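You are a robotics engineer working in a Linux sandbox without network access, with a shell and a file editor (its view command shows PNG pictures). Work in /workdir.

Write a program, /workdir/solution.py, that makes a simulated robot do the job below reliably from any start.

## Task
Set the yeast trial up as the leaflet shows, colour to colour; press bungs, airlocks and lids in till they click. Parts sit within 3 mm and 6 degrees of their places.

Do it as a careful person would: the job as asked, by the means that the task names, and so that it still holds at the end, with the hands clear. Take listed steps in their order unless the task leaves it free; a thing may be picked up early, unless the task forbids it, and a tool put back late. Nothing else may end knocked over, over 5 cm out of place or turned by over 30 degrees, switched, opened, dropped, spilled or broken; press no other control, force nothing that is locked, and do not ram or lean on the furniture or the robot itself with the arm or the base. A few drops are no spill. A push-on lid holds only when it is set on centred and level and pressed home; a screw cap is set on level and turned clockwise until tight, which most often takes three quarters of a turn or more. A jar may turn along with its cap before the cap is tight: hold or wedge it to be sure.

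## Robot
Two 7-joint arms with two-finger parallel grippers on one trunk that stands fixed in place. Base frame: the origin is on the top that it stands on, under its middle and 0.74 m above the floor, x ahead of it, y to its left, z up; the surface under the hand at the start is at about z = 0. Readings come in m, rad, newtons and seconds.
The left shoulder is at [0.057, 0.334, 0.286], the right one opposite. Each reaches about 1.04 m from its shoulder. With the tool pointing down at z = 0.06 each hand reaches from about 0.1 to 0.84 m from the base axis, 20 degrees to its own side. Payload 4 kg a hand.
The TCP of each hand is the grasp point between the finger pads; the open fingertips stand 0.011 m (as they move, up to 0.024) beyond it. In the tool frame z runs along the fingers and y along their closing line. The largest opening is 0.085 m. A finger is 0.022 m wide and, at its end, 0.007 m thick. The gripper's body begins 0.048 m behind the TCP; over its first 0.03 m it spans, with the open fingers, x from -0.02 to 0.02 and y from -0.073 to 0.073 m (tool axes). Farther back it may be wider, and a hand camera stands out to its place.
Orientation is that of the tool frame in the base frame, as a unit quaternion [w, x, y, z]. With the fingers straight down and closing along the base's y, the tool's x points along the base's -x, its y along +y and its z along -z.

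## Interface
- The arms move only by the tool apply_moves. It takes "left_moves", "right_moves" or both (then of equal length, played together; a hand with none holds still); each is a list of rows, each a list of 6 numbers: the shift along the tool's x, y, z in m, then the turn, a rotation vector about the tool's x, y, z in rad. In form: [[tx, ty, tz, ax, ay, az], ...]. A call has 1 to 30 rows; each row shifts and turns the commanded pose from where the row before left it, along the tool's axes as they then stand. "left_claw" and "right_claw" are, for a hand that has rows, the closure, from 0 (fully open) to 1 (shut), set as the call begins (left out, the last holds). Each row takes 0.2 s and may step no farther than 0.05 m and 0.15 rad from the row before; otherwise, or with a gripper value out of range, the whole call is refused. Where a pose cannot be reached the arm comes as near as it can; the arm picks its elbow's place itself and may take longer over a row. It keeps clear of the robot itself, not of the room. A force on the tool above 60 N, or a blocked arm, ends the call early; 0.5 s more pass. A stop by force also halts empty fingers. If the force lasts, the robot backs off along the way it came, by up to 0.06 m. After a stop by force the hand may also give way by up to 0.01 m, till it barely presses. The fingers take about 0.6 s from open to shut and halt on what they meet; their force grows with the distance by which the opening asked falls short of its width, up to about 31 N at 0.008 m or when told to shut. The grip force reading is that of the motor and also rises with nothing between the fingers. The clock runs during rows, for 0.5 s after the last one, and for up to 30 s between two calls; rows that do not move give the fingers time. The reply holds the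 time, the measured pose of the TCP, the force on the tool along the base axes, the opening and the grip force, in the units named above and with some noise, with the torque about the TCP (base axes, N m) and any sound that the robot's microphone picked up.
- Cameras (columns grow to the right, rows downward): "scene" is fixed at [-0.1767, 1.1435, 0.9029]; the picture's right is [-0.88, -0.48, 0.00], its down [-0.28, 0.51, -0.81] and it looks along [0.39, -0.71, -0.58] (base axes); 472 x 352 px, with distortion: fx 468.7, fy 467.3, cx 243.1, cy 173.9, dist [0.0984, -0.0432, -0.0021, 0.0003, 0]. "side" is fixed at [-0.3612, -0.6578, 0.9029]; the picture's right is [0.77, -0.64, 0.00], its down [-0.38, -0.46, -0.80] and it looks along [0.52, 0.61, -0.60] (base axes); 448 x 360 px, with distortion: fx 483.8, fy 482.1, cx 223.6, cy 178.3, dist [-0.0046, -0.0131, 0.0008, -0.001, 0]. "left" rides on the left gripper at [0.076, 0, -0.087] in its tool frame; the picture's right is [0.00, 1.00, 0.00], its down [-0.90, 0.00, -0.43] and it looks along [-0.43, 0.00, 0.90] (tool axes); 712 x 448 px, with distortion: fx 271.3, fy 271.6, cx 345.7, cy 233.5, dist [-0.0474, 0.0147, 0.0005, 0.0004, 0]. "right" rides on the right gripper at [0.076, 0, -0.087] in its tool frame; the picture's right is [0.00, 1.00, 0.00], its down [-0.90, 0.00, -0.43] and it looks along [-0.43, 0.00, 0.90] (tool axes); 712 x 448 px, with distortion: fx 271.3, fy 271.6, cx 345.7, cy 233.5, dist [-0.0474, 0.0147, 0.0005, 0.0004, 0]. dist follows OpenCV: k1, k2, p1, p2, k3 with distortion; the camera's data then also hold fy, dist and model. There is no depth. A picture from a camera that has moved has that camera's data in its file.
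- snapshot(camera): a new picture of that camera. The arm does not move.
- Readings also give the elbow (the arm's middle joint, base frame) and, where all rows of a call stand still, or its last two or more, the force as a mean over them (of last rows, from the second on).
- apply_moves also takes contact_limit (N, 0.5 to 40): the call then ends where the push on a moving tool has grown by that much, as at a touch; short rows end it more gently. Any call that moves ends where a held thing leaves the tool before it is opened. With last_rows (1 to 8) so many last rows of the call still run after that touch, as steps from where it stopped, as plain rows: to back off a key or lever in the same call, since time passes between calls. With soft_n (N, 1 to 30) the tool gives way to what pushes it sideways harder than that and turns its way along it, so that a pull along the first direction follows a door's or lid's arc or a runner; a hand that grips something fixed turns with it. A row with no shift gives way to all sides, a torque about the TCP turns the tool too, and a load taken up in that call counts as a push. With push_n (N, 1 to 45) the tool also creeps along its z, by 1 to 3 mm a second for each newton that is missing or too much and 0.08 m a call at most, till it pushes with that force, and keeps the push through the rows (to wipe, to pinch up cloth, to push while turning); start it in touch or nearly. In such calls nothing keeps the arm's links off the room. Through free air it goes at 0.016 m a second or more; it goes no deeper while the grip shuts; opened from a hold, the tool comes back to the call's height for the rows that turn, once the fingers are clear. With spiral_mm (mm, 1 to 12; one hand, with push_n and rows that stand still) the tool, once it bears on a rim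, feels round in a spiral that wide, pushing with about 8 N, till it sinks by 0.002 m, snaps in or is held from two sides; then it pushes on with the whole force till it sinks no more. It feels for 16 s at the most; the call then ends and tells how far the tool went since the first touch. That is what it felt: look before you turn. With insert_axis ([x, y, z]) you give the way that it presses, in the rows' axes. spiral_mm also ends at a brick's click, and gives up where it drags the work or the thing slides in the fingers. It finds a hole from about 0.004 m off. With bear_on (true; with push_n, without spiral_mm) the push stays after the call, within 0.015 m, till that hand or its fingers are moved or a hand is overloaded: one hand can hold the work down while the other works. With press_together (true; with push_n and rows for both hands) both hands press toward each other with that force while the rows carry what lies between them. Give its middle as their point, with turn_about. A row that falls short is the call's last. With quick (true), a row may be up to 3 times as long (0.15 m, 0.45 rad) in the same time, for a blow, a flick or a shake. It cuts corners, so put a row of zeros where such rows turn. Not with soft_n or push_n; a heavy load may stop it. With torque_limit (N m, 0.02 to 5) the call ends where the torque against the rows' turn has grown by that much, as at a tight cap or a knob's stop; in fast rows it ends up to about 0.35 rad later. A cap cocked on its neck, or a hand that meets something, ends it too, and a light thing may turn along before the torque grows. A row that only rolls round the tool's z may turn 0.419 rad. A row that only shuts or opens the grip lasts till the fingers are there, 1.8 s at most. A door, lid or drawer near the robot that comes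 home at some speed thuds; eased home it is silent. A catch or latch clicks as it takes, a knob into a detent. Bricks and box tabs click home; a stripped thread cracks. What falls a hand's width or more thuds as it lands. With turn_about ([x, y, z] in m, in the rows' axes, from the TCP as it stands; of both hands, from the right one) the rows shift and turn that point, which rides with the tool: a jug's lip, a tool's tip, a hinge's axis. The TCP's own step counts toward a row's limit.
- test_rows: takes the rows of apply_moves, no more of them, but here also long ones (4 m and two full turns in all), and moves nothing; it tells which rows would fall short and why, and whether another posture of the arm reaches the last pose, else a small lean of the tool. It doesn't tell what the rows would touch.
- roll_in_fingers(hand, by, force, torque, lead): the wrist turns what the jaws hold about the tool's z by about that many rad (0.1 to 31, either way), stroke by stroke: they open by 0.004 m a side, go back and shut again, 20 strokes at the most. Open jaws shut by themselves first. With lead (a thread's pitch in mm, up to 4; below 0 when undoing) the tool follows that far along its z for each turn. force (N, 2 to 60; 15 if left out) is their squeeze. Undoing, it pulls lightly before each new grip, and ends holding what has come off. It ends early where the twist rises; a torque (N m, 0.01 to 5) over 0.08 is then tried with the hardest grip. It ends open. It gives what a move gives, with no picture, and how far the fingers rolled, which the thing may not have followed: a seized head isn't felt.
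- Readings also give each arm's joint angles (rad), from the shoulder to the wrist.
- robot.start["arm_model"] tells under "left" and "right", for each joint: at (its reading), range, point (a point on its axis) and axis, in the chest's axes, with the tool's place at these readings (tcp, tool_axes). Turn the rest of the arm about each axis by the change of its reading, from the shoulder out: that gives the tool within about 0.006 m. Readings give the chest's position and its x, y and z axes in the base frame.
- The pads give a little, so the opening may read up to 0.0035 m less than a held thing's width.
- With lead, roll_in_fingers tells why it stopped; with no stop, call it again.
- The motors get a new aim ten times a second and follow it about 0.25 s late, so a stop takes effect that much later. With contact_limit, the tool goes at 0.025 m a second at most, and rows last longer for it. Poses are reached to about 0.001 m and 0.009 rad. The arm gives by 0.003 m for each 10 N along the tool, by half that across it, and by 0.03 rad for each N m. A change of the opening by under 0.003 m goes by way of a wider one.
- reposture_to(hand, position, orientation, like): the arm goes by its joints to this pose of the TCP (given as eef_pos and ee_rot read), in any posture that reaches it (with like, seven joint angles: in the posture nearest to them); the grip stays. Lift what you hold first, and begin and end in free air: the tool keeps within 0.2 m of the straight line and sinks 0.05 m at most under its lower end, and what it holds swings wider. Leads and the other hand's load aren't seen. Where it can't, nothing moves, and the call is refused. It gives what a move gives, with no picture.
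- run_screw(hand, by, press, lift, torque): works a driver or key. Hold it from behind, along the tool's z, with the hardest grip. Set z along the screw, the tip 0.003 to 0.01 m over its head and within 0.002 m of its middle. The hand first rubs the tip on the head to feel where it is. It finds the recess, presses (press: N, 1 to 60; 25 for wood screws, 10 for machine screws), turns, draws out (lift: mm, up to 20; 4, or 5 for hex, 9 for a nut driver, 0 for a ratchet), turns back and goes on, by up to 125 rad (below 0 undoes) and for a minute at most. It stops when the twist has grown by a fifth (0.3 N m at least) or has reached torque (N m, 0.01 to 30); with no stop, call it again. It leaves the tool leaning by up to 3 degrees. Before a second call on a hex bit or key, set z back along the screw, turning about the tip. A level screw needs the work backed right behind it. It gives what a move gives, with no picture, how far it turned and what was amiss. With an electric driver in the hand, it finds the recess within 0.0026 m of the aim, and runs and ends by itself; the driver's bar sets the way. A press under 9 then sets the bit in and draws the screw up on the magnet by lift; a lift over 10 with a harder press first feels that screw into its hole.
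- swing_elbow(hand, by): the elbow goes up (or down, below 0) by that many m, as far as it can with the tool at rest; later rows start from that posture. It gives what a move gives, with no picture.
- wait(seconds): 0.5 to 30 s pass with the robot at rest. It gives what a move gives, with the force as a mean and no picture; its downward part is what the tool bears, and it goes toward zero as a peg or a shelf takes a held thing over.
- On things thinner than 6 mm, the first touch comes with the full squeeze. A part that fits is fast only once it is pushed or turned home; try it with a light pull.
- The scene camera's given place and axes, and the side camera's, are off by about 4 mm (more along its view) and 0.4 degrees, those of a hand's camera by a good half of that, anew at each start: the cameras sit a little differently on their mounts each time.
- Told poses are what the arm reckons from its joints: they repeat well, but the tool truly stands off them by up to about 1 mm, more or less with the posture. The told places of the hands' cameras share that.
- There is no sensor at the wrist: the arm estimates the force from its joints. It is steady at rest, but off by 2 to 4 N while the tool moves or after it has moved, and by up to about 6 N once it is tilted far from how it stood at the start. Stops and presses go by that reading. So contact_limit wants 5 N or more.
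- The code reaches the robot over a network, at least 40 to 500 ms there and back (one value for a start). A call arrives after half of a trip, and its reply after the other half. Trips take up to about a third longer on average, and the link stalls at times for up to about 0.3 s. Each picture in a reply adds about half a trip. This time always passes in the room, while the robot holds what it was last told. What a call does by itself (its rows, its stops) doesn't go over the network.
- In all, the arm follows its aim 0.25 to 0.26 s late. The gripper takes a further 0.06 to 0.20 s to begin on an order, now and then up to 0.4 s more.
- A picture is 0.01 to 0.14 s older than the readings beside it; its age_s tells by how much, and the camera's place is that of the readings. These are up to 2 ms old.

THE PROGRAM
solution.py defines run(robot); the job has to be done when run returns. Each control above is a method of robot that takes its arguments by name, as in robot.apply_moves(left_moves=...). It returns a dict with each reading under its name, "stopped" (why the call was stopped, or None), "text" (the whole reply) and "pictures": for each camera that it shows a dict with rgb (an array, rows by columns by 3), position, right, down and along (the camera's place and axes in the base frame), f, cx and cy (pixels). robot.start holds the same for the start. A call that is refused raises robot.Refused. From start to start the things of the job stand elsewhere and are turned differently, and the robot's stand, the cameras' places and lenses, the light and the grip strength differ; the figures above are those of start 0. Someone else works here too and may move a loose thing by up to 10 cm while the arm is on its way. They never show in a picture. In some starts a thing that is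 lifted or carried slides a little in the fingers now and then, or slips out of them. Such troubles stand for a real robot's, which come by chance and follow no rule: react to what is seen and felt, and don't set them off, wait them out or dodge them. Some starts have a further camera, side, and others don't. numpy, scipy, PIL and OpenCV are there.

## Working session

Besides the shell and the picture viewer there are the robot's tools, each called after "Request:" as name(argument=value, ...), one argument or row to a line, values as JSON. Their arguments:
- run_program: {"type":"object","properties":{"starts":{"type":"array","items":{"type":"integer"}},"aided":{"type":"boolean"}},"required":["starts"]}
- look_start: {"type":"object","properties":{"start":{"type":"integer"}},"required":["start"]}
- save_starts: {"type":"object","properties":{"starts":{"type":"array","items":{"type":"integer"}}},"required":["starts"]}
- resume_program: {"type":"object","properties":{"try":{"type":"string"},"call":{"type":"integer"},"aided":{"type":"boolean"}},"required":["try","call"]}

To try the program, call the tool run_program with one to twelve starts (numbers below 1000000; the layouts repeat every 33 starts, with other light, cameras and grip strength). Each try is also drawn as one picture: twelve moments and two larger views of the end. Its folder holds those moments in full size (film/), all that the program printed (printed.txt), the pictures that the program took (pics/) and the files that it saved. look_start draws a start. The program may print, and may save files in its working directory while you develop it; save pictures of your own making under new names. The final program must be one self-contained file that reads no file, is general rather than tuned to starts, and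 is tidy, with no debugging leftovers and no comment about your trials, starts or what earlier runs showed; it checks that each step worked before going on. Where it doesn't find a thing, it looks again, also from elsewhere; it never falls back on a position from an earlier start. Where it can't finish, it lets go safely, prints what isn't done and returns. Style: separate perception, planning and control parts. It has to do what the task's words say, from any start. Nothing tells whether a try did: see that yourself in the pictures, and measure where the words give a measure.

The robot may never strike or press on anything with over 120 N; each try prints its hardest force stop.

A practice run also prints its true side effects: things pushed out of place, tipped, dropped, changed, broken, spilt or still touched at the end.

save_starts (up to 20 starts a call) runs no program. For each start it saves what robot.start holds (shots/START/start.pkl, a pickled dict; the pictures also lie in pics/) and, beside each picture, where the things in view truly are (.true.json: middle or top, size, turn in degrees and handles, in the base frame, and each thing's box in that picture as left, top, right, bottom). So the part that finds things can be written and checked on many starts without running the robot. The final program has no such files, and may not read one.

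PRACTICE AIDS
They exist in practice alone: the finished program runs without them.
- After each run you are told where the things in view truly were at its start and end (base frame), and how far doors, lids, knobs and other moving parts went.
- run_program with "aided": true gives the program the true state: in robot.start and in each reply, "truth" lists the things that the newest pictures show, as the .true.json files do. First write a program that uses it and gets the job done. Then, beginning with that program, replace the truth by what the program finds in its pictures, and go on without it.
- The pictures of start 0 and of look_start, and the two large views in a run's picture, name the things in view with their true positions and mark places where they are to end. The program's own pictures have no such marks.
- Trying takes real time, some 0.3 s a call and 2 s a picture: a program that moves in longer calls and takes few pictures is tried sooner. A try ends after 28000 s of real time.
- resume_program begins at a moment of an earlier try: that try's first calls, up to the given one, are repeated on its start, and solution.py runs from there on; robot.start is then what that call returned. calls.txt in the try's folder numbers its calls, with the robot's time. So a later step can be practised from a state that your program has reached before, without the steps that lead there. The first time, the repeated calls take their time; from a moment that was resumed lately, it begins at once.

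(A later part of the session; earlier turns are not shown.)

```bash
cd /workdir; cat src/c2_planner.py
```

```text
@dataclass
class Holds:
    """The ways to grip one kind of part, as poses of the tool in the part's frame."""
    poses: np.ndarray
    widths: np.ndarray
    costs: np.ndarray          # for carrying the part at all
    fitting_costs: np.ndarray  # on top of that, for fitting it into its place
    shut: np.ndarray           # spheres of the fingers as they hold it
    open: np.ndarray           # and as they just clear it


# For each kind: heights of the pads' lowest corner on the part; and, for fitting it, the tool's best
# tilt from the part's axis with its leeway.  At a positive tilt the camera is on the side of the foot.
GRIP_HEIGHTS = {"bottle": (0.116, 0.050), "bung": (0.019, 0.011, 0.004), "airlock": (0.047, 0.060, 0.034, -0.009),
                "bell": (0.025, 0.016, 0.009), "lid": (0.0025, -0.004)}
FITTING_TILTS = {"bottle": (0, 60), "bung": (0, 20), "airlock": (45, 60), "bell": (0, 15), "lid": (0, 20)}
# For pressing a fitted part again: how high the pads' front corners are on it, and how far past its axis.
PINCHES = {"bung": (0.0275, 0.003), "airlock": (0.055, 0.01), "lid": (0.012, 0.01)}
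PAD_WIDTH, PAD_LENGTH = 0.022, 0.037
FINGER_SLACK = 0.0045


def side_grips(kind):
    """Poses of the fingertips on the sides of a part, each with the tool's tilt and a cost."""
    tilts = [sign * tilt for tilt in (15, 30, 45, 60, 75, 90, 110, 130) for sign in (1, -1)]
    for degrees, low, beside in itertools.product([0] + tilts, GRIP_HEIGHTS[kind], (0, 0.002, 0.004, 0.007)):
        tilt = np.radians(abs(degrees))
        x, z = np.array([np.cos(tilt), 0, -np.sin(tilt)]), np.array([-np.sin(tilt), 0, -np.cos(tilt)])
        corner = (beside + np.interp(abs(degrees), (0, 45, 90, 130), (0.011, 0, -0.009, -0.015))) * X + low * Z
        tips = frame(corner - PAD_WIDTH / 2 * x, z, x if degrees >= 0 else -x)
        cost = 40 * beside + 0.002 * abs(degrees) + 0.1 * (degrees < 0)
        yield tips, degrees, cost
        if not SHAPES[kind].long and abs(degrees) in (0, 30, 45, 60):    # it may stand on its head
            yield flipped(kind, np.eye(4)) @ tips, (180 - abs(degrees)) * (-1 if degrees >= 0 else 1), cost + 0.3


@functools.cache
def holds_for(kind):
    shape, rows = SHAPES[kind], []
    along = np.arange(0.0005, shape.length, 0.001)
    for tips, degrees, cost in side_grips(kind):
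        x, _, z = transform(invert(tips), along[:, None] * Z).T
        touched = (np.abs(x) < PAD_WIDTH / 2) & (np.abs(z + PAD_LENGTH / 2) < PAD_LENGTH / 2)
        if touched.sum() < 7:
            continue
        radii = np.interp(along[touched], shape.heights[1:-1], shape.radii[1:-1])
        bite = -z[touched][radii > radii.max() - 0.0004].min()    # how far the tips pass its thickest part
        if bite < 0.0035:
            continue
        cost += 0.15 * max(0, 10 - touched.sum()) + 300 * max(0, 0.007 - bite)
        best, leeway = FITTING_TILTS[kind]
        fitting = ((abs(degrees) - best) / leeway) ** 2 + 0.5 * (degrees < 0)
        if kind == "airlock" and degrees < 30:
            fitting += 3    # its stem would be out of the camera's sight
        rows.append((tips, 2 * radii.max(), cost, fitting))
    if not shape.long:    # end to end, which serves to get it out of a corner
        rows += [(frame(shape.length / 2 * Z - (shape.radius - 0.004) * X, -X, x), shape.length, 2.0, np.inf)
                 for x in (Y, -Y)]
    holds = []
    for tips, width, *costs in rows:
        pose = backed(tips, fingertip_reach(width))
        opened = finger_spheres(width + 2 * FINGER_SLACK)
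        gaps = [clearance(transform(pose, spheres[:, :3]), spheres[:, 3], shape.solids(np.eye(4)))
                for spheres in (HAND_SPHERES, opened)]
        if gaps[0] > 0.006 and gaps[1] > 0:
            holds.append((pose, width, *costs, finger_spheres(width), opened))
    return Holds(*(np.array(column) for column in zip(*holds)))


@dataclass
class Transfer:
    """One carry: the tool poses at which a hand takes a part and lets go of it."""
    hand: str
    take: np.ndarray
    leave: np.ndarray
    held: np.ndarray    # the part's pose on the tool
    width: float        # between the pads as they hold it
    span: float         # and as they first meet it
    cost: float
    final: bool
    rest: np.ndarray    # the pose in which the part ends

    @property
    def goal(self):
        return self.leave @ self.held


class Planner:
    """Finds grips, viewpoints and ways for the arms that keep clear of everything known."""

    HOVER, LIFT = 0.09, 0.008
    WAY_OUT = (0, 0.012, 0.024, 0.036, 0.05, 0.07)
    SPINS = spins(24)

    def __init__(self, arms, scene):
        self.arms, self.scene = arms, scene
        self.random = np.random.default_rng(0)
        self.failures = []    # the transfers that have gone wrong since a part was last fitted

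    # ---- clearance

    def surroundings(self, hand, but=(), other_joints=None):
        """Solids around a hand; the other arm counts as parked unless its joints are given."""
        other = other_hand(hand)
        if other_joints is None:
            other_joints = self.parking(other)[1]
        return (self.scene.solids(but) + CAMERA_POST + [self.arms[other].column(0.012)]
                + self.arms[other].solids(other_joints))

    def arm_gap(self, hand, q, solids):
        arm = self.arms[hand]
        return clearance(arm.link_centres(arm.forward(q)[1]), arm.LINK_RADIUS, solids)

    def hand_gap(self, hand, poses, spheres, solids, enough=0.03):
        return clearance(transform(poses, spheres[..., :3]), spheres[..., 3],
                         solids + [self.arms[hand].column()], enough)

    def gap(self, hand, q, spheres, solids):
        """Clearance of the whole arm with the spheres that ride on its tool."""
        poses = self.arms[hand].forward(q)[0]
        return np.minimum(self.hand_gap(hand, poses, spheres, solids), self.arm_gap(hand, q, solids))

    # ---- ways

    @functools.cache
    def parking(self, hand):
        side = np.sign(self.arms[hand].foot[1])
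        pose = frame(self.arms[hand].foot + [0.15, side * 0.26, 0.38], -Z, X + 1.7 * side * Y)
        return pose, self.arms[hand].posture(pose[None])[0][0]

    def joint_line(self, hand, start, end, step):
        """Postures from start to end, so close that the tool moves by a step or a row's turn."""
        poses = self.arms[hand].forward(np.linspace(start, end, 25))[0]
        distance, angle = separation(poses[:-1], poses[1:])
        return np.linspace(start, end, 2 + int(24 * max(distance.max() / step, angle.max() / (3.3 * step))))

    def swings_clear(self, hand, start, end, spheres, solids):
        """Whether the arm may go by its joints in one call.  It would leave the planned way where
        that strays far from the straight line, and to make the tilt of a load change evenly."""
        arm, path = self.arms[hand], self.joint_line(hand, start, end, 0.015)
        poses = arm.forward(path)[0]
        points, even = poses[:, :3, 3], np.linspace(poses[0], poses[-1], len(poses))
        if norm(points - even[:, :3, 3]).max() > 0.19 or points[:, 2].min() < even[:, 2, 3].min() - 0.045:
            return False
        ups = dot(poses[:, :3, :3], even[:, None, 2, :3])
        levelled = turned(poses, unit(np.cross(ups, Z)) * angle_between(ups, Z)[:, None], points)
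        planned, real = (self.gap(hand, q, spheres, solids) for q in (path, arm.solve(path, levelled)[0]))
        return np.all(real > np.minimum(0.02, planned - 0.003))

    def route(self, hand, start, goal, spheres, solids):
        """A clear chain of (pose, posture) from the joints at the start to the goal pose, or None."""
        arm = self.arms[hand]
        here = arm.forward(start)[0][0]
        stops = [goal]
        for pose in (here, goal):
            upright = frame(pose[:3, 3], -Z, pose[:3, 0] - pose[:3, 2] * pose[2, 0])
            inward = arm.foot + 0.3 * unit((pose[:3, 3] - arm.foot) * [1, 1, 0])
            stops += [shifted(pose, rise * Z) for rise in (0.05, 0.11, 0.19)]
            stops += [backed(pose, 0.06), shifted(pose, [-0.1, 0, 0]), shifted(pose, [-0.1, 0, 0.12]),
                      shifted(upright, max(0.05, 0.38 - pose[2, 3]) * Z)]
            stops += [frame(inward + height * Z, -Z, upright[:3, 0]) for height in (0.29, 0.4)]
        for _ in range(3):
            chain = self._shortest_chain(hand, start, np.array(stops), spheres, solids)
            if chain:
                return chain
            picks = np.array(stops)[self.random.integers(len(stops), size=25)]
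            stops += list(shifted(picks, self.random.normal([-0.02, 0, 0.02], 0.07, (len(picks), 3))))
        return None

    def _shortest_chain(self, hand, start, stops, spheres, solids):
        """The shortest way to the first of the stops, by any of the others."""
        arm, wanted = self.arms[hand], 0.02
        postures, reached = arm.posture(stops)
        if not reached[0]:
            return None
        stops = np.concatenate([arm.forward(start)[0], stops[reached]])
        postures = np.vstack([start, postures[reached]])
        gaps = self.gap(hand, postures, spheres, solids)
        margins = np.minimum(wanted, gaps - 0.003)
        usable = {k for k in range(1, len(stops)) if k == 1 or gaps[k] > min(wanted, gaps[:2].min())}
        distances = separation(stops[:, None], stops)[0]
        lengths = 0.05 + np.maximum(distances, 0.15 * np.abs(postures[:, None] - postures).max(axis=-1))

        def clear(a, b):
            """Near an end that is close to something, the way may be as close as that end."""
            path = self.joint_line(hand, postures[a], postures[b], 0.015)
            gain = 0.004 * np.arange(len(path))
            needed = np.minimum(margins[a] + gain, margins[b] + gain[::-1])
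            needed = np.minimum(needed, np.clip(margins[[a, b]].min() + 0.008, 0.012, wanted))
            return np.all(self.gap(hand, path, spheres, solids) >= needed)
        queue, done = [(0.0, 0.0, [0])], set()
        while queue:
            _, length, chain = heapq.heappop(queue)
            last = chain[-1]
            if last in done or (last and not clear(*chain[-2:])):
                continue
            if last == 1:
                return [(stops[k], postures[k]) for k in chain[1:]]
            done.add(last)
            for k in usable - done:
                total = length + lengths[last, k]
                heapq.heappush(queue, (total + (k != 1) * lengths[k, 1], total, chain + [k]))
        return None

    def viewpoint(self, hand, start, eyes, target, spheres, solids):
        """Of the tool poses that look at the target from one of the eyes, a near and clear one
        that has the picture's long side along the table."""
        eyes = np.atleast_2d(eyes)
        cameras = (frame(eyes, target - eyes)[:, None] @ spins(12)).reshape(-1, 4, 4)
        poses = turned(cameras, -0.18 * cameras[:, :3, 0], cameras[:, :3, 3]) @ invert(CAMERA_MOUNT)
        postures, reached = self.arms[hand].posture(poses)
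        costs = (0.3 * np.abs(postures - start).max(axis=1) + poses[:, 2, 2] - 3 * np.abs(poses[:, 1, 1])
                 + 0.5 * np.repeat(np.arange(len(eyes)), 12) / len(eyes))
        reached &= (self.gap(hand, postures, spheres, solids) > 0.025) & (self.arms[hand].room(postures) > 0.15)
        return poses[reached][costs[reached].argmin()] if reached.any() else None

    def step_aside(self, hand, tool, spheres, solids):
        """A clear pose nearby from which the camera looks past the held part at what is under it."""
        camera = (tool @ CAMERA_MOUNT)[:3, 3] - tool[:3, 3]
        for share in (1, 0.6):
            pose = shifted(tool, share * (-0.05 * unit(camera * [1, 1, 0]) + 0.015 * Z))
            postures, reached = self.arms[hand].posture(line(tool, pose, 0.02))
            if (reached.all() and self.arms[hand].room(postures).min() > 0.1
                    and self.gap(hand, postures, spheres, solids).min() > 0.012):
                return pose
        return None

    # ---- grips

    def failures_at(self, hand, tools):
        """How often the hand has failed at about these poses; half counts if it was turned otherwise."""
        count = np.zeros(len(tools))
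        for transfer in self.failures:
            for pose in (transfer.take, transfer.leave) if transfer.hand == hand else ():
                distance, angle = separation(tools, pose)
                count += (distance < 0.05) * np.where(angle < 0.5, 1, 0.5)
        return count

    def access(self, hand, part, pose, wanted=True, final=False, but=(), span=None):
        """For each hold, the cost and the tool pose of its best use on the part at this pose:
        to come up to it with open fingers and carry it off, or the other way round.  With a
        span, the fingers open that wide and turn the part into this pose as they shut."""
        holds, arm = holds_for(part.kind), self.arms[hand]
        opened = holds.open
        if span:
            opened = np.broadcast_to(finger_spheres(span + 2 * FINGER_SLACK), opened.shape)
            wanted = (holds.widths > 1.9 * part.shape.radius) & np.isfinite(holds.fitting_costs)
        stack = self.scene.stack(pose[:3, 3]) if final else []
        ground, board, *others = self.surroundings(hand, (part, *but, *stack))
        bearing = [ground, board] + [solid for below in stack for solid in below.solids()]
        solids = bearing + others
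        pose = frame(pose[:3, 3], pose[:3, 2], Z + 0.01 * X)
        index = np.flatnonzero(np.broadcast_to(wanted, holds.costs.shape))
        tools = ((pose @ self.SPINS) @ holds.poses[index, None]).reshape(-1, 4, 4)
        index = np.repeat(index, len(self.SPINS))
        low_wrist = 1 - ramp(backed(tools, 0.2)[:, 2, 3], 0.08, 0.14)
        costs = 1.5 * np.abs(tools[:, 2, 1]) + 0.5 * (1 + tools[:, 2, 2]) ** 2 + 5 * low_wrist
        costs += 2 * np.maximum(self.failures_at(hand, tools) - 1, 0)

        def require(margins, comfort=1e-9):
            nonlocal index, tools, costs
            keep = margins > 0
            costs = costs + 1.5 * (1 - ramp(margins, 0, comfort)) ** 2
            index, tools, costs = index[keep], tools[keep], costs[keep]

        def margin(poses, fingers):
            return np.minimum(self.hand_gap(hand, poses, fingers[index], others, 0.012) - 0.002,
                              0.5 * (self.hand_gap(hand, poses, HAND_SPHERES, solids) - 0.005)).min(axis=0)

        require(0.55 - np.maximum(tools[:, 2, 2], np.abs(tools[:, 2, 1])))
        require(self.hand_gap(hand, tools, holds.shut[index], bearing, 0.003) - 0.0012)
        if span:
            require(self.hand_gap(hand, tools, opened[index], part.solids(), 0.003) - 0.002)
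        require(margin(tools[None], opened))
        require(margin(np.stack([backed(tools, back) for back in (*self.WAY_OUT, self.HOVER)]), opened), 0.009)
        way_out = margin(np.stack([shifted(tools, rise * Z) for rise in self.WAY_OUT[1:]]), holds.shut)
        if not final:
            slanting = np.stack([backed(shifted(tools, self.LIFT * Z), back) for back in self.WAY_OUT])
            carried = self.hand_gap(hand, slanting @ invert(tools), part.shape.spheres(pose), others, 0.012).min(axis=0)
            way_out = np.maximum(way_out, np.minimum(margin(slanting, holds.shut), carried - 0.002))
        require(way_out, 0.004)
        for back, rise in ((0, 0), (self.HOVER, 0), (0, 0.06)):
            if len(index):
                postures, reached = arm.posture(shifted(backed(tools, back), rise * Z))
                margins = np.minimum(10 * (self.arm_gap(hand, postures, solids) - 0.008), arm.room(postures) - 0.12)
                costs = costs + 0.01 * np.square(postures[:, 6])
                require(np.where(reached, margins, -1), 0.15)
        best_costs, best_tools = np.full(len(holds.costs), np.inf), np.zeros((len(holds.costs), 4, 4))
        order = np.argsort(-costs)
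        best_costs[index[order]], best_tools[index[order]] = costs[order], tools[order]
        return best_costs, best_tools

    def takes(self, part, pose, but=(), span=None):
        """For each hand, what it costs to take the part with each hold, and the tool poses."""
        holds = holds_for(part.kind)
        options = {}
        for hand in HANDS:
            costs, tools = self.access(hand, part, pose, but=but, span=span)
            if part.kind == "bottle":    # it would swing in a grip far to the side of its middle
                lever = norm((tools[:, :3, 3] - transform(pose, 0.055 * Z[None]))[:, :2])
                costs = np.where(lever > 0.035, np.inf, costs)
            options[hand] = costs + holds.costs, tools
        return options

    def carry(self, part, takes, goal, final):
        """The cheapest way to bring the part to the goal in one grip, or None."""
        holds, best = holds_for(part.kind), None
        for hand, (costs, tools) in takes.items():
            if np.isfinite(costs).any():
                leave_costs, leaves = self.access(hand, part, goal, np.isfinite(costs), final)
                total = costs + leave_costs + (holds.fitting_costs if final else 0)
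                k = total.argmin()
                if np.isfinite(total[k]) and (best is None or total[k] < best.cost):
                    best = Transfer(hand, tools[k], leaves[k], invert(holds.poses[k]),
                                    holds.widths[k], holds.widths[k], total[k], final, goal)
        return best

    def free_spots(self, part):
        """Points on the board with room around them, the best first."""
        bench = self.scene.bench
        low, high = np.array(bench.BOARD)
        points = transform(bench.pose, grid(low + 0.04, high - 0.035, 0.015).reshape(-1, 3))
        fixed = [*bench.furniture, *CAMERA_POST, *(arm.column() for arm in self.arms.values())]
        loose = [solid for other in self.scene.parts if other is not part for solid in other.solids()]
        room = np.minimum(clearance((points + 0.03 * Z)[:, None], 0, loose, 0.075),
                          clearance((points + 0.03 * Z)[:, None], 0, fixed, 0.11) - 0.035)
        scores = room - 0.08 * norm(points - bench.pose[:3, 3] + 0.12 * X)
        for other in self.scene.doubted:
            scores[norm(points - other.middle) < 0.17] = -np.inf
        scores[room < part.shape.radius + 0.02] = -np.inf
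        spots = []
        while np.isfinite(scores.max()) and len(spots) < 4:
            spots.append(points[scores.argmax()])
            scores[norm(points - spots[-1]) < 0.11] = -np.inf
        return spots

    def room_for(self, part, pose):
        """The gap between the part at this pose and all else but what it rests on."""
        spheres = part.shape.spheres(pose)
        return clearance(spheres[:, :3], spheres[:, 3], self.scene.solids((part,))[2:])

    def ways_to_rest(self, kind, spot):
        """Groups of poses in which a part can be let go on a spot, the safest first.  Each comes
        with the pose in which the part then ends, and with a cost for the risk."""
        yaws = np.array([-0.5, 0.5, 1, 0]) * np.pi
        upright = resting_poses(kind, self.scene.bench, spot[None])[0]
        lying = resting_poses(kind, self.scene.bench, np.tile(spot, (len(yaws), 1)), yaws)
        if kind == "airlock":
            return [[(pose, pose, 0) for pose in lying]]
        groups = [[(upright, upright, 0)]]
        if kind == "lid":    # set on its rim at a slant, it falls flat
            groups.append([(turned(upright, tilt * np.cross(Z, way), upright[:3, 3] + SHAPES[kind].radius * way),
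                            upright, tilt) for tilt in (0.45, 0.9) for way in heading(yaws)])
        groups.append([(pose, pose, 8 if kind == "lid" else 2) for pose in lying])
        if kind != "bottle":
            groups.append([(flipped(kind, upright), flipped(kind, upright), 8)])
        return groups

    def put_down(self, part, takes, onward=lambda pose: 0, good_enough=3):
        """The best way to set the part down in the open, or None; onward(pose) is the cost
        of what then remains to be done with it."""
        best, least = None, np.inf
        for group in zip(*(self.ways_to_rest(part.kind, spot) for spot in self.free_spots(part))):
            for goal, rest, risk in itertools.chain(*group):
                transfer = self.room_for(part, goal) > 0.012 and self.carry(part, takes, goal, False)
                if transfer and transfer.cost + risk < least:
                    transfer = replace(transfer, cost=transfer.cost + risk + onward(rest), rest=rest)
                    if transfer.cost < least:
                        best, least = transfer, transfer.cost
                    if least < good_enough:
                        return best
            if least < good_enough + 2:
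                break
        return best

    def unload(self, hand, part, held, width):
        """A way to set down the part in the hand, by the known hold that is most like its own."""
        holds, own = holds_for(part.kind), invert(held)
        unlike = (norm(holds.poses[:, 2, :3] - own[2, :3]) + 30 * np.abs(holds.poses[:, 2, 3] - own[2, 3]))
        costs = np.where(unlike <= np.sort(unlike)[3], unlike, np.inf)
        return self.put_down(part, {hand: (costs, holds.poses)})

    def into_the_open(self, part):
        """A way to bring the part to a free spot, or None.  Where the fingers can't take a lying
        part squarely, they take it askew and turn it as they shut."""
        transfer = self.put_down(part, self.takes(part, part.pose))
        if transfer or not part.lies:
            return transfer
        low, high, radius = part.shape.thickest
        pivot = part.pose[:3, 3] + (low + high) / 2 * part.axis
        for skew in np.radians([20, -20, 32, -32, 44, -44]):
            poses = [backed(turned(part.pose, skew * Z, pivot), by) for by in (0, 0.003, -0.003, 0.006, -0.006)]
            pose = next((pose for pose in poses if self.room_for(part, pose) > 0), None)
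            span = (2 * radius + PAD_WIDTH * abs(np.sin(skew))) / np.cos(skew) + 0.004
            if span + 2 * FINGER_SLACK < FULL_OPENING and pose is not None:
                transfer = self.put_down(part, self.takes(part, pose, span=span))
                if transfer:
                    return replace(transfer, span=span)
        return None

    def next_transfer(self, part, seat):
        """The next carry toward the part's seat: straight there, or to a better place first."""
        takes = self.takes(part, part.pose)
        direct = self.carry(part, takes, seat, True)
        unavoidable = min(costs.min() for costs, _ in takes.values())
        if not np.isfinite(unavoidable):
            return self.into_the_open(part)
        if direct and part.leans and not part.shape.long:    # it can't be measured well enough so
            direct.cost += 5
        if direct and direct.cost < unavoidable + 2.5:
            return direct

        def onward(pose):
            """A short part is best stood upright before it is fitted."""
            final = part.shape.long or pose[2, 2] > 0.9
            goal = seat if final else resting_poses(part.kind, self.scene.bench, pose[None, :3, 3])[0]
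            transfer = self.carry(part, self.takes(part, pose), goal, final)
            return (1.5 if final else 3) + transfer.cost if transfer else 20.0
        staged = self.put_down(part, takes, onward, unavoidable + 3)
        return staged if staged and (direct is None or staged.cost < direct.cost) else direct

    def pinch(self, part):
        """A hand, a tool pose and an opening by which the pads' corners take a fitted part
        from the side, between its carrier and what it carries."""
        height, beyond = PINCHES[part.kind]
        hold = frame(np.zeros(3), -X - Z, X - Z)
        corner = height * Z - beyond * X
        hold = backed(shifted(hold, corner + PAD_WIDTH / 2 * hold[:3, 0]), fingertip_reach(2 * part.shape.radius))
        tools = (frame(part.pose[:3, 3]) @ self.SPINS @ (hold @ spins(2))[:, None]).reshape(-1, 4, 4)
        opening, best, most = 2 * part.shape.radius + 0.022, (None, None), 0.01
        spheres = np.vstack([HAND_SPHERES, finger_spheres(opening)])
        for hand, arm in self.arms.items():
            solids, margins = self.surroundings(hand, self.scene.stack(part.middle)), []
            for back in (0, self.HOVER):
                postures, reached = arm.posture(backed(tools, back))
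                margins += [reached * self.gap(hand, postures, spheres, solids), 0.05 * arm.room(postures)]
            margins = np.min(margins, axis=0)
            if margins.max() > most:
                best, most = (hand, tools[margins.argmax()]), margins.max()
        return *best, opening

    def take_cost(self, part, pose, but=()):
        return min(costs.min() for costs, _ in self.takes(part, pose, but).values())

    def may_roll_away(self, part):
        """Whether a jolt could roll the part off the board's edge and under the leaflet's stand."""
        bench = self.scene.bench
        on_board = part.middle[2] > part.shape.radius + bench.BOARD_TOP / 2
        return part.lies and on_board and bench.stand[0].distance(part.middle * [1, 1, 0] + 0.09 * Z) < 0.055

    def gets_shut_in(self, part):
        """Whether the part is better taken now than at its turn, when the stacks stand."""
        scene = self.scene
        if part.kind == "bottle" or scene.bench.holder.distance(part.middle) > 0.09:
            return False
        earlier = [other for other in scene.parts if STEPS.index(other.kind) <= STEPS.index(part.kind)]
        scene.ghosts = scene.finished_stacks()
        later = self.take_cost(part, part.pose, earlier)
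        scene.ghosts = []
        return later > 1.5 and self.take_cost(part, part.pose, earlier) <= later - 0.7

    def blocker(self, part):
        """The loose neighbour that keeps the fingers from this part, or None."""
        gaps = {other: norm(other.middle - part.middle) for other in self.scene.loose() if other is not part}
        neighbours = sorted((other for other in gaps if gaps[other] < 0.16), key=gaps.get)
        for count, other in enumerate(neighbours, 1):
            if np.isfinite(self.take_cost(part, part.pose, neighbours[:count])):
                return other
        return next((other for other in neighbours if gaps[other] < 0.09), None)

    def finger_gap(self, hand, tool, width, stack):
        """How far the shut fingers keep from the parts of a stack."""
        return self.hand_gap(hand, tool, finger_spheres(width), [solid for part in stack for solid in part.solids()])

    def widest_opening(self, hand, part, tool, width, stack=()):
        """How far the fingers may open around the part at this tool pose and on the way to it."""
        solids = self.surroundings(hand, (part, *stack))[2:]
        floor = self.scene.solids()[:2]
        way = np.array([backed(tool, back) for back in (*self.WAY_OUT, self.HOVER)])
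        for slack in (0.012, 0.009, 0.0065):
            fingers = finger_spheres(min(FULL_OPENING, width + 2 * slack))
            if (self.hand_gap(hand, way, fingers, solids).min() > 0.006
                    and self.hand_gap(hand, tool, fingers, floor) > 0.002):
                return min(FULL_OPENING, width + 2 * slack)
        return width + 2 * FINGER_SLACK

    def way_out(self, hand, part, pose, tool, width):
        """The tool poses by which a part at this pose is lifted clear: straight up if there is room."""
        solids = self.surroundings(hand, (part,))[2:]
        spheres = np.vstack([HAND_SPHERES, finger_spheres(width), part.shape.spheres(invert(tool) @ pose)])
        lifted = shifted(tool, self.LIFT * Z)
        ways = [np.array([lifted, *(shifted(tool, rise * Z) for rise in self.WAY_OUT[2:])]),
                np.array([backed(lifted, back) for back in self.WAY_OUT])]
        return max(ways, key=lambda way: self.hand_gap(hand, way[1:], spheres, solids, 0.008).min())
```

```bash
cd /workdir; cat dev/build.sh dev/wrap.py dev/lg.sh dev/ed.py dev/mock.py; cat dev/t88.py dev/t89.py dev/t91.py dev/t76.py
```

```text
#!/bin/bash
cd /workdir/dev && python3 -c "
from common import text
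t=text(); compile(t,'solution.py','exec'); open('/workdir/solution.py','w').write(t)" && wc -l /workdir/solution.py && awk 'length>120' /workdir/solution.py
# development wrapper: runs the sources with logging
import sys,os
os.environ['OPENBLAS_NUM_THREADS']='1'
sys.path.insert(0,'/workdir/dev')
from common import text,time,pickle,kind_of,colour_of,true_axes
import linecache,traceback
_t=text(); linecache.cache['<src>']=(len(_t),None,_t.splitlines(True),'<src>'); exec(compile(_t,'<src>','exec'))
cv2.setNumThreads(1)
exec(open('/workdir/dev/hooks.py').read())
#!/bin/bash
# lg.sh run from to : log lines between two call numbers
awk -v a=$2 -v b=$3 '{n=substr($2,2)+0; if(n>=a&&n<=b) print}' /workdir/runs/$1*/log.txt | sed -E 's/^ *[0-9.]+ #/#/; s/  +/ /g; s/apply_moves stopped in //; s/: the force on the tool changed by as much as was asked[^[]*/ touch /; s/\.0([],])/\1/g; s/, /,/g' | cut -c1-${W:-150}
def sub(f,old,new,count=1):
    p='/workdir/src/'+f; s=open(p).read(); assert s.count(old)>=1,(f,old[:60]); assert count==0 or s.count(old)==count,(f,old[:60],s.count(old)); open(p,'w').write(s.replace(old,new))
def between(f,start,end,new):
    p='/workdir/src/'+f; s=open(p).read(); assert s.count(start)==1,(f,start,s.count(start)); a=s.index(start); b=s.index(end,a+1) if end else len(s); open(p,'w').write(s[:a]+new+s[b:])
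from common import *
from list2 import load
exec(source())
FLIPS={9:1}
def true_pose(t,B,flip):
    k=kind_of(t['name']); a=true_axes(t)[flip]
    if k=='lid' and t['tilt']>5:
        u=max([X,-X,Y,-Y],key=lambda a:B.board.distance(np.array(t['centre'])*[1,1,0]+a*[.02,.02,0])); b=np.radians(t['tilt']); a=u*np.sin(b)+Z*np.cos(b)
    return frame(np.array(t['centre'])-a*SHAPES[k].length/2,a)
def nm(p): return f'{(p.colour or "-")[0]}-{p.kind}'
class Refused(Exception): pass
class Mock:
    Refused=Refused
    def __init__(s,n):
        s.start=pickle.load(open(f'/workdir/shots/{n%33}/start.pkl','rb')); s.arms={h:Arm(s.start,h) for h in HANDS}
        s.q={h:np.array(s.start[h+'_joint angles']) for h in HANDS}; s.open=dict(left=.085,right=.085); s.t=0; s.n=0; s.rep=0; s.width=0; s.notes=[]
        s.aim={h:Body.pose(type('B',(),dict(readings=s.start))(),h) for h in HANDS}; s.true=Scene(); s.true.bench=Bench(frame([*holder_xy(n),0])); s.least=1
    def reply(s,text=''):
        r=dict(text=text,stopped=None,time_s=s.t); s.n+=1
        for h in HANDS:
            P=s.aim[h]; v=cv2.Rodrigues(P[:3,:3])[0].ravel()
            r.update({h+'_eef_pos':P[:3,3].copy(),h+'_ee_rot':np.append(np.cos(norm(v)/2),np.sin(norm(v)/2)*unit(v)),h+'_joint angles':s.q[h],h+'_gripper_width':s.open[h],h+'_gripper_force':30,h+'_wrist_force':np.zeros(3),h+'_moment':np.zeros(3)})
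        return r
    def check(s,h,Q):
        sol=s.true.bench.room+s.true.bench.stand+CAMERA_POST+s.arms[other_hand(h)].solids(s.q[other_hand(h)])
        s.least=min(s.least,s.job.planner.gap(h,np.array(Q),HAND_SPHERES,sol).min())
    def apply_moves(s,**k):
        h='left' if 'left_moves' in k else 'right'; Q=[]
        if h+'_claw' in k: s.open[h]=max(.085*(1-k[h+'_claw']),s.width if k[h+'_claw']>.99 else 0); s.t+=.8
        for r in k[h+'_moves']:
            D=frame(r[:3]); D[:3,:3]=rotation_matrix(np.array(r[3:])); P=s.aim[h]@D
            q,ok=s.arms[h].solve(s.q[h],P[None])
            if not ok[0] and separation(s.arms[h].forward(q)[0][0],P)[0]>.004: s.notes.append('SHORT'); break
            s.aim[h],s.q[h]=P,q[0]; Q.append(q[0]); s.t+=max(.2,norm(np.array(r[:3]))/.025*('contact_limit' in k))
        s.t+=.9
        if Q: s.check(h,Q)
        return s.reply('heard: snap' if k.get('contact_limit',0)>12 else '')
    def reposture_to(s,hand,position,orientation,like):
        s.check(hand,np.linspace(s.q[hand],like,20)); s.t+=2+np.abs(s.q[hand]-like).max()*1.5; s.rep+=1
        s.q[hand]=np.array(like); s.aim[hand]=Body.pose(type('B',(),dict(readings={hand+'_ee_rot':orientation,hand+'_eef_pos':position}))(),hand); return s.reply()
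class MV:
    def __init__(s,tool): s.tool=tool; s.occluders=[]; s.eye=(tool@CAMERA_MOUNT)[:3,3]
def play(n,flip=0,edit=None):
    m=Mock(n); B=m.true.bench; T=[Part(kind_of(t['name']),colour_of(t['name']),true_pose(t,B,flip)) for t in load(n%33) if kind_of(t['name'])]
    if edit: edit(T,B)
    G=globals(); G['find_bench']=lambda v:B; G['read_holder']=lambda *a:COLOURS
    shots=[]
    def shot(s,h): m.t+=.5; shots.append(h); return s.body.pose(h)
    def disc(s,*a): s.scene.parts+=[p for p in T if p not in s.scene.parts]
    Eyes.shot=shot; Eyes.calibrate=lambda *a:0; Eyes.view=lambda s,h,sh=None:MV(s.shot(h) if sh is None else sh); Eyes.discover=disc
    for k,f in dict(vanished=lambda *a:[],refit=lambda *a:True,in_hand=lambda s,p,v,e:(e,1),refit_stack=lambda s,p,v:len(v),refit_holder=lambda s,*a:B.pose,orient=lambda *a:0,surprises=lambda *a:[]).items(): setattr(Eyes,k,f)
    Hands._press=lambda s,h,k,c:(s.body.sounds.append('snap'),True)[1]
    class J(Job):
        def attempt(s,p,t,c=None):
            m.width=t.width; H=invert(p.pose)@t.take
            if not t.final or t.cost>2.5: m.notes.append(f"{nm(p)} {t.hand[0]} {'fit' if t.final else 'down'} c{t.cost:.1f} phi{np.degrees(np.arctan2(-H[2,0],-H[2,2])):.0f} lean{np.degrees(np.arccos(-t.take[2,2])):.0f}"+(' SKEW%.0f'%(t.span*1000))*int(t.span>t.width))
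            return Job.attempt(s,p,t,c)
        def note(s,e): m.notes.append(f'SETBACK {e}')
    t0=time.process_time(); j=m.job=J(m)
    try: j.work()
    except (Stuck,Setback) as e: m.notes.append(f'STUCK {e}')
    import io,contextlib
    with contextlib.redirect_stdout(io.StringIO()) as o: j.finish()
    print(n,f'cpu{time.process_time()-t0:.0f} t{m.t:.0f} rep{m.rep} gap{m.least*1000:.0f}','; '.join(m.notes[:14]),'' if o.getvalue().startswith('The trial') else o.getvalue()[:60],flush=True)
if __name__=='__main__':
    for n in sys.argv[1:]: play(int(n),int(os.environ.get('FLIP',0)))
from rp import *
import re
for d in sorted(glob.glob(f'/workdir/runs/{sys.argv[1]}*')):
    L=open(d+'/log.txt').read().splitlines(); R=loadall(d+'/shots.pkl'); s=int(d.split('start')[1]); o=holder_xy(s)
    for i,l in enumerate(L):
        if 'insert --bell True' not in l: continue
        j=max(k for k in range(i) if '== --bell' in L[k]); head=L[j].split()
        vec=lambda t,key:np.array(eval(re.search(key+r' ?(\[[^]]*\])',t).group(1)))
        hl=[t for t in L[j:i] if ' hand --bell' in t][-1]; sl=[t for t in L[j:i] if ' stack ' in t][-1]
        n=int(l.split()[1][1:]); col=head[6]; h=o+[0,(1-COLOURS.index(col))*.092]; A=None; fin=None
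        for x in R:
            T={kind_of(t['name']):t for t in x['truth'] or [] if norm(h-t['centre'][:2])<.02 and t['centre'][2]<.245}
            if 'airlock' in T: A=T['airlock']
            if x['n']>n and 'bell' in T and fin is None: fin=((np.array(T['bell']['centre'])-A['centre'])[:2]*1000).round()
        if 'err' not in hl or 'err' not in sl: continue
        pred=(vec(sl,'err')-vec(hl,'err')+vec(l,'off'))[:2]
        print(s,head[4][0],col[0],head[8],head[9],'hand',vec(hl,'err')[:2],hl.split()[-1],'stack',vec(sl,'err')[:2],sl.split()[-1],'off',vec(l,'off')[:2],'pred',pred.round(1),'FIN',fin,'***'*int(fin is not None and norm(fin)>1.9))
from rp import *
import re
rows=[]
for d in sorted(sum((glob.glob(f'/workdir/runs/{a}*') for a in sys.argv[1:]),[])):
    if not os.path.exists(d+'/shots.pkl') or not os.path.exists(d+'/calls.pkl'): continue
    L=open(d+'/log.txt').read().splitlines(); R=loadall(d+'/shots.pkl'); s=int(d.split('start')[1]); o=holder_xy(s); C={c[0]:c for c in loadall(d+'/calls.pkl')}
    for i,l in enumerate(L):
        if 'insert --bell True' not in l: continue
        j=max(k for k in range(i) if '== --bell' in L[k]); head=L[j].split()
        vec=lambda t,key:np.array(eval(re.search(key+r' ?(\[[^]]*\])',t).group(1)))
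        hl=[t for t in L[j:i] if ' hand --bell' in t][-1]; sl=[t for t in L[j:i] if ' stack ' in t][-1]
        n=int(l.split()[1][1:]); col=head[6]; h=o+[0,(1-COLOURS.index(col))*.092]; A=None; fin=None
        for x in R:
            T={kind_of(t['name']):t for t in x['truth'] or [] if norm(h-t['centre'][:2])<.02 and t['centre'][2]<.245}
            if 'airlock' in T: A=T['airlock']
            if x['n']>n and 'bell' in T and fin is None: fin=((np.array(T['bell']['centre'])-A['centre'])[:2]*1000).round()
        if 'err' not in hl or 'err' not in sl or fin is None: continue
        pred=(vec(sl,'err')-vec(hl,'err')+vec(l,'off'))[:2]
        P=Body.pose(type('B',(),dict(readings=C[n][3]))(),head[4]); y=unit(P[:2,1]); Rm=np.array([[y[1],-y[0]],y])
        rows.append([s,head[4]=='left',float(head[8][3:]),int(hl.split('/')[-1]),*(Rm@pred),*(Rm@fin),*(Rm@(fin-pred)),*(Rm@vec(sl,'err')[:2]),*(Rm@vec(hl,'err')[:2]),*(Rm@vec(l,'off')[:2])])
A=np.array(rows,float); np.set_printoptions(precision=2,suppress=True,linewidth=200)
def st(m,name): print(name,m.sum(),'pred',A[m,4:6].mean(0),A[m,4:6].std(0),'fin',A[m,6:8].mean(0),A[m,6:8].std(0),'res',A[m,8:10].mean(0),A[m,8:10].std(0))
st(A[:,0]>=0,'all'); st(A[:,1]==1,'left'); st(A[:,1]==0,'right'); st(abs(A[:,2])<5,'phi0'); st(abs(A[:,2])>5,'phi15')
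for t in (0,1,2,3): 
    if (A[:,3]==t).any(): st(A[:,3]==t,f'tilt{t}')
print('stack',A[:,10:12].mean(0),A[:,10:12].std(0),'hand',A[:,12:14].mean(0),A[:,12:14].std(0),'off',A[:,14:16].mean(0),A[:,14:16].std(0))
for k in (0,1):
    X_=np.c_[np.ones(len(A)),A[:,10+k],A[:,12+k],A[:,14+k]]; c=np.linalg.lstsq(X_,A[:,6+k],rcond=None)[0]; print('regr',k,c,(A[:,6+k]-X_@c).std())
print(np.histogram(norm(A[:,6:8]),[0,.5,1.2,1.7,2.1,2.5,2.9,3.3,5])[0])
print(A[norm(A[:,6:8])>2.3][:,:10])
from rp import *
import re
rows=[]
for d in sorted(sum((glob.glob(f'/workdir/runs/{a}*') for a in sys.argv[1:]),[])):
    if not os.path.exists(d+'/shots.pkl') or not os.path.exists(d+'/calls.pkl'): continue
    L=open(d+'/log.txt').read().splitlines(); R=loadall(d+'/shots.pkl'); s=int(d.split('start')[1]); o=holder_xy(s); C={c[0]:c for c in loadall(d+'/calls.pkl')}
    for i,l in enumerate(L):
        if 'insert --bell True' not in l: continue
        j=max(k for k in range(i) if '== --bell' in L[k]); head=L[j].split()
        vec=lambda t,key:np.array(eval(re.search(key+r' ?(\[[^]]*\])',t).group(1)))
        hl=[t for t in L[j:i] if ' hand --bell' in t][-1]; sl=[t for t in L[j:i] if ' stack ' in t][-1]
        n=int(l.split()[1][1:]); col=head[6]; h=o+[0,(1-COLOURS.index(col))*.092]; A=None; fin=None
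        for x in R:
            T={kind_of(t['name']):t for t in x['truth'] or [] if norm(h-t['centre'][:2])<.02 and t['centre'][2]<.245}
            if 'airlock' in T: A=T['airlock']
            if x['n']>n and 'bell' in T and fin is None: fin=((np.array(T['bell']['centre'])-A['centre'])[:2]*1000).round()
        if 'err' not in hl or 'err' not in sl or fin is None: continue
        pred=(vec(sl,'err')-vec(hl,'err')+vec(l,'off'))[:2]
        P=Body.pose(type('B',(),dict(readings=C[n][3]))(),head[4]); y=unit(P[:2,1]); Rm=np.array([[y[1],-y[0]],y])
        rows.append([s,head[4]=='left',float(head[8][3:]),int(hl.split('/')[-1]),*(Rm@pred),*(Rm@fin),*(Rm@(fin-pred)),*(Rm@vec(sl,'err')[:2]),*(Rm@vec(hl,'err')[:2]),*(Rm@vec(l,'off')[:2]),*(Rm@(np.array(C[n+1][3][head[4]+'_eef_pos'])-P[:3,3])[:2]*1000),sum(1 for k in range(n,n-5,-1) if all(m in C and len(C[m][2].get(head[4]+'_moves',[]))==1 for m in range(k,n+1))),C[n][3][head[4]+'_gripper_force']])
A=np.array(rows,float); np.set_printoptions(precision=2,suppress=True,linewidth=200)

A=A[(abs(A[:,2])<20)]
print(len(A),'move on release',A[:,16:18].mean(0),A[:,16:18].std(0))
for k in (0,1):
    X_=np.c_[np.ones(len(A)),A[:,10+k],A[:,12+k],A[:,14+k],A[:,16+k]]; c=np.linalg.lstsq(X_,A[:,6+k],rcond=None)[0]; print('regr',k,c,(A[:,6+k]-X_@c).std())
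for c in range(5):
    m=A[:,18]==c
    if m.any(): print('corrections',c,m.sum(),'off rms',np.sqrt((A[m,14:16]**2).sum(1).mean()).round(2),'move rms',np.sqrt((A[m,16:18]**2).sum(1).mean()).round(2),'fin rms',np.sqrt((A[m,6:8]**2).sum(1).mean()).round(2))
print(A[norm(A[:,6:8])>1.9][:,[0,1,2,3,4,5,6,7,16,17,18,19]])
# true bell offset from its airlock over time
from rp import *
for d in sorted(glob.glob(f'/workdir/runs/{sys.argv[1]}*')):
    R=loadall(d+'/shots.pkl'); s=int(d.split('start')[1]); o=holder_xy(s); out=[]
    for i in range(3):
        h=o+[0,(1-i)*.092]; seq=[]; A=None
        for x in R:
            T={kind_of(t['name']):t for t in x['truth'] or [] if norm(h-t['centre'][:2])<.02 and t['centre'][2]<.245}
            if 'airlock' in T: A=T['airlock']
            if 'bell' in T and T['bell']['centre'][2]<.206:
                v=(np.round((np.array(T['bell']['centre'])-A['centre'])[:2]*1000).astype(int).tolist(),T['bell']['tilt'],'L' if 'lid' in T else '')
                if not seq or seq[-1]!=v: seq.append(v)
        out.append(' '.join(f"{a}t{b}{c}".replace(' ','') for a,b,c in (seq if len(seq)<4 else seq[:2]+seq[-1:])))
    print(s,' | '.join(out))
```

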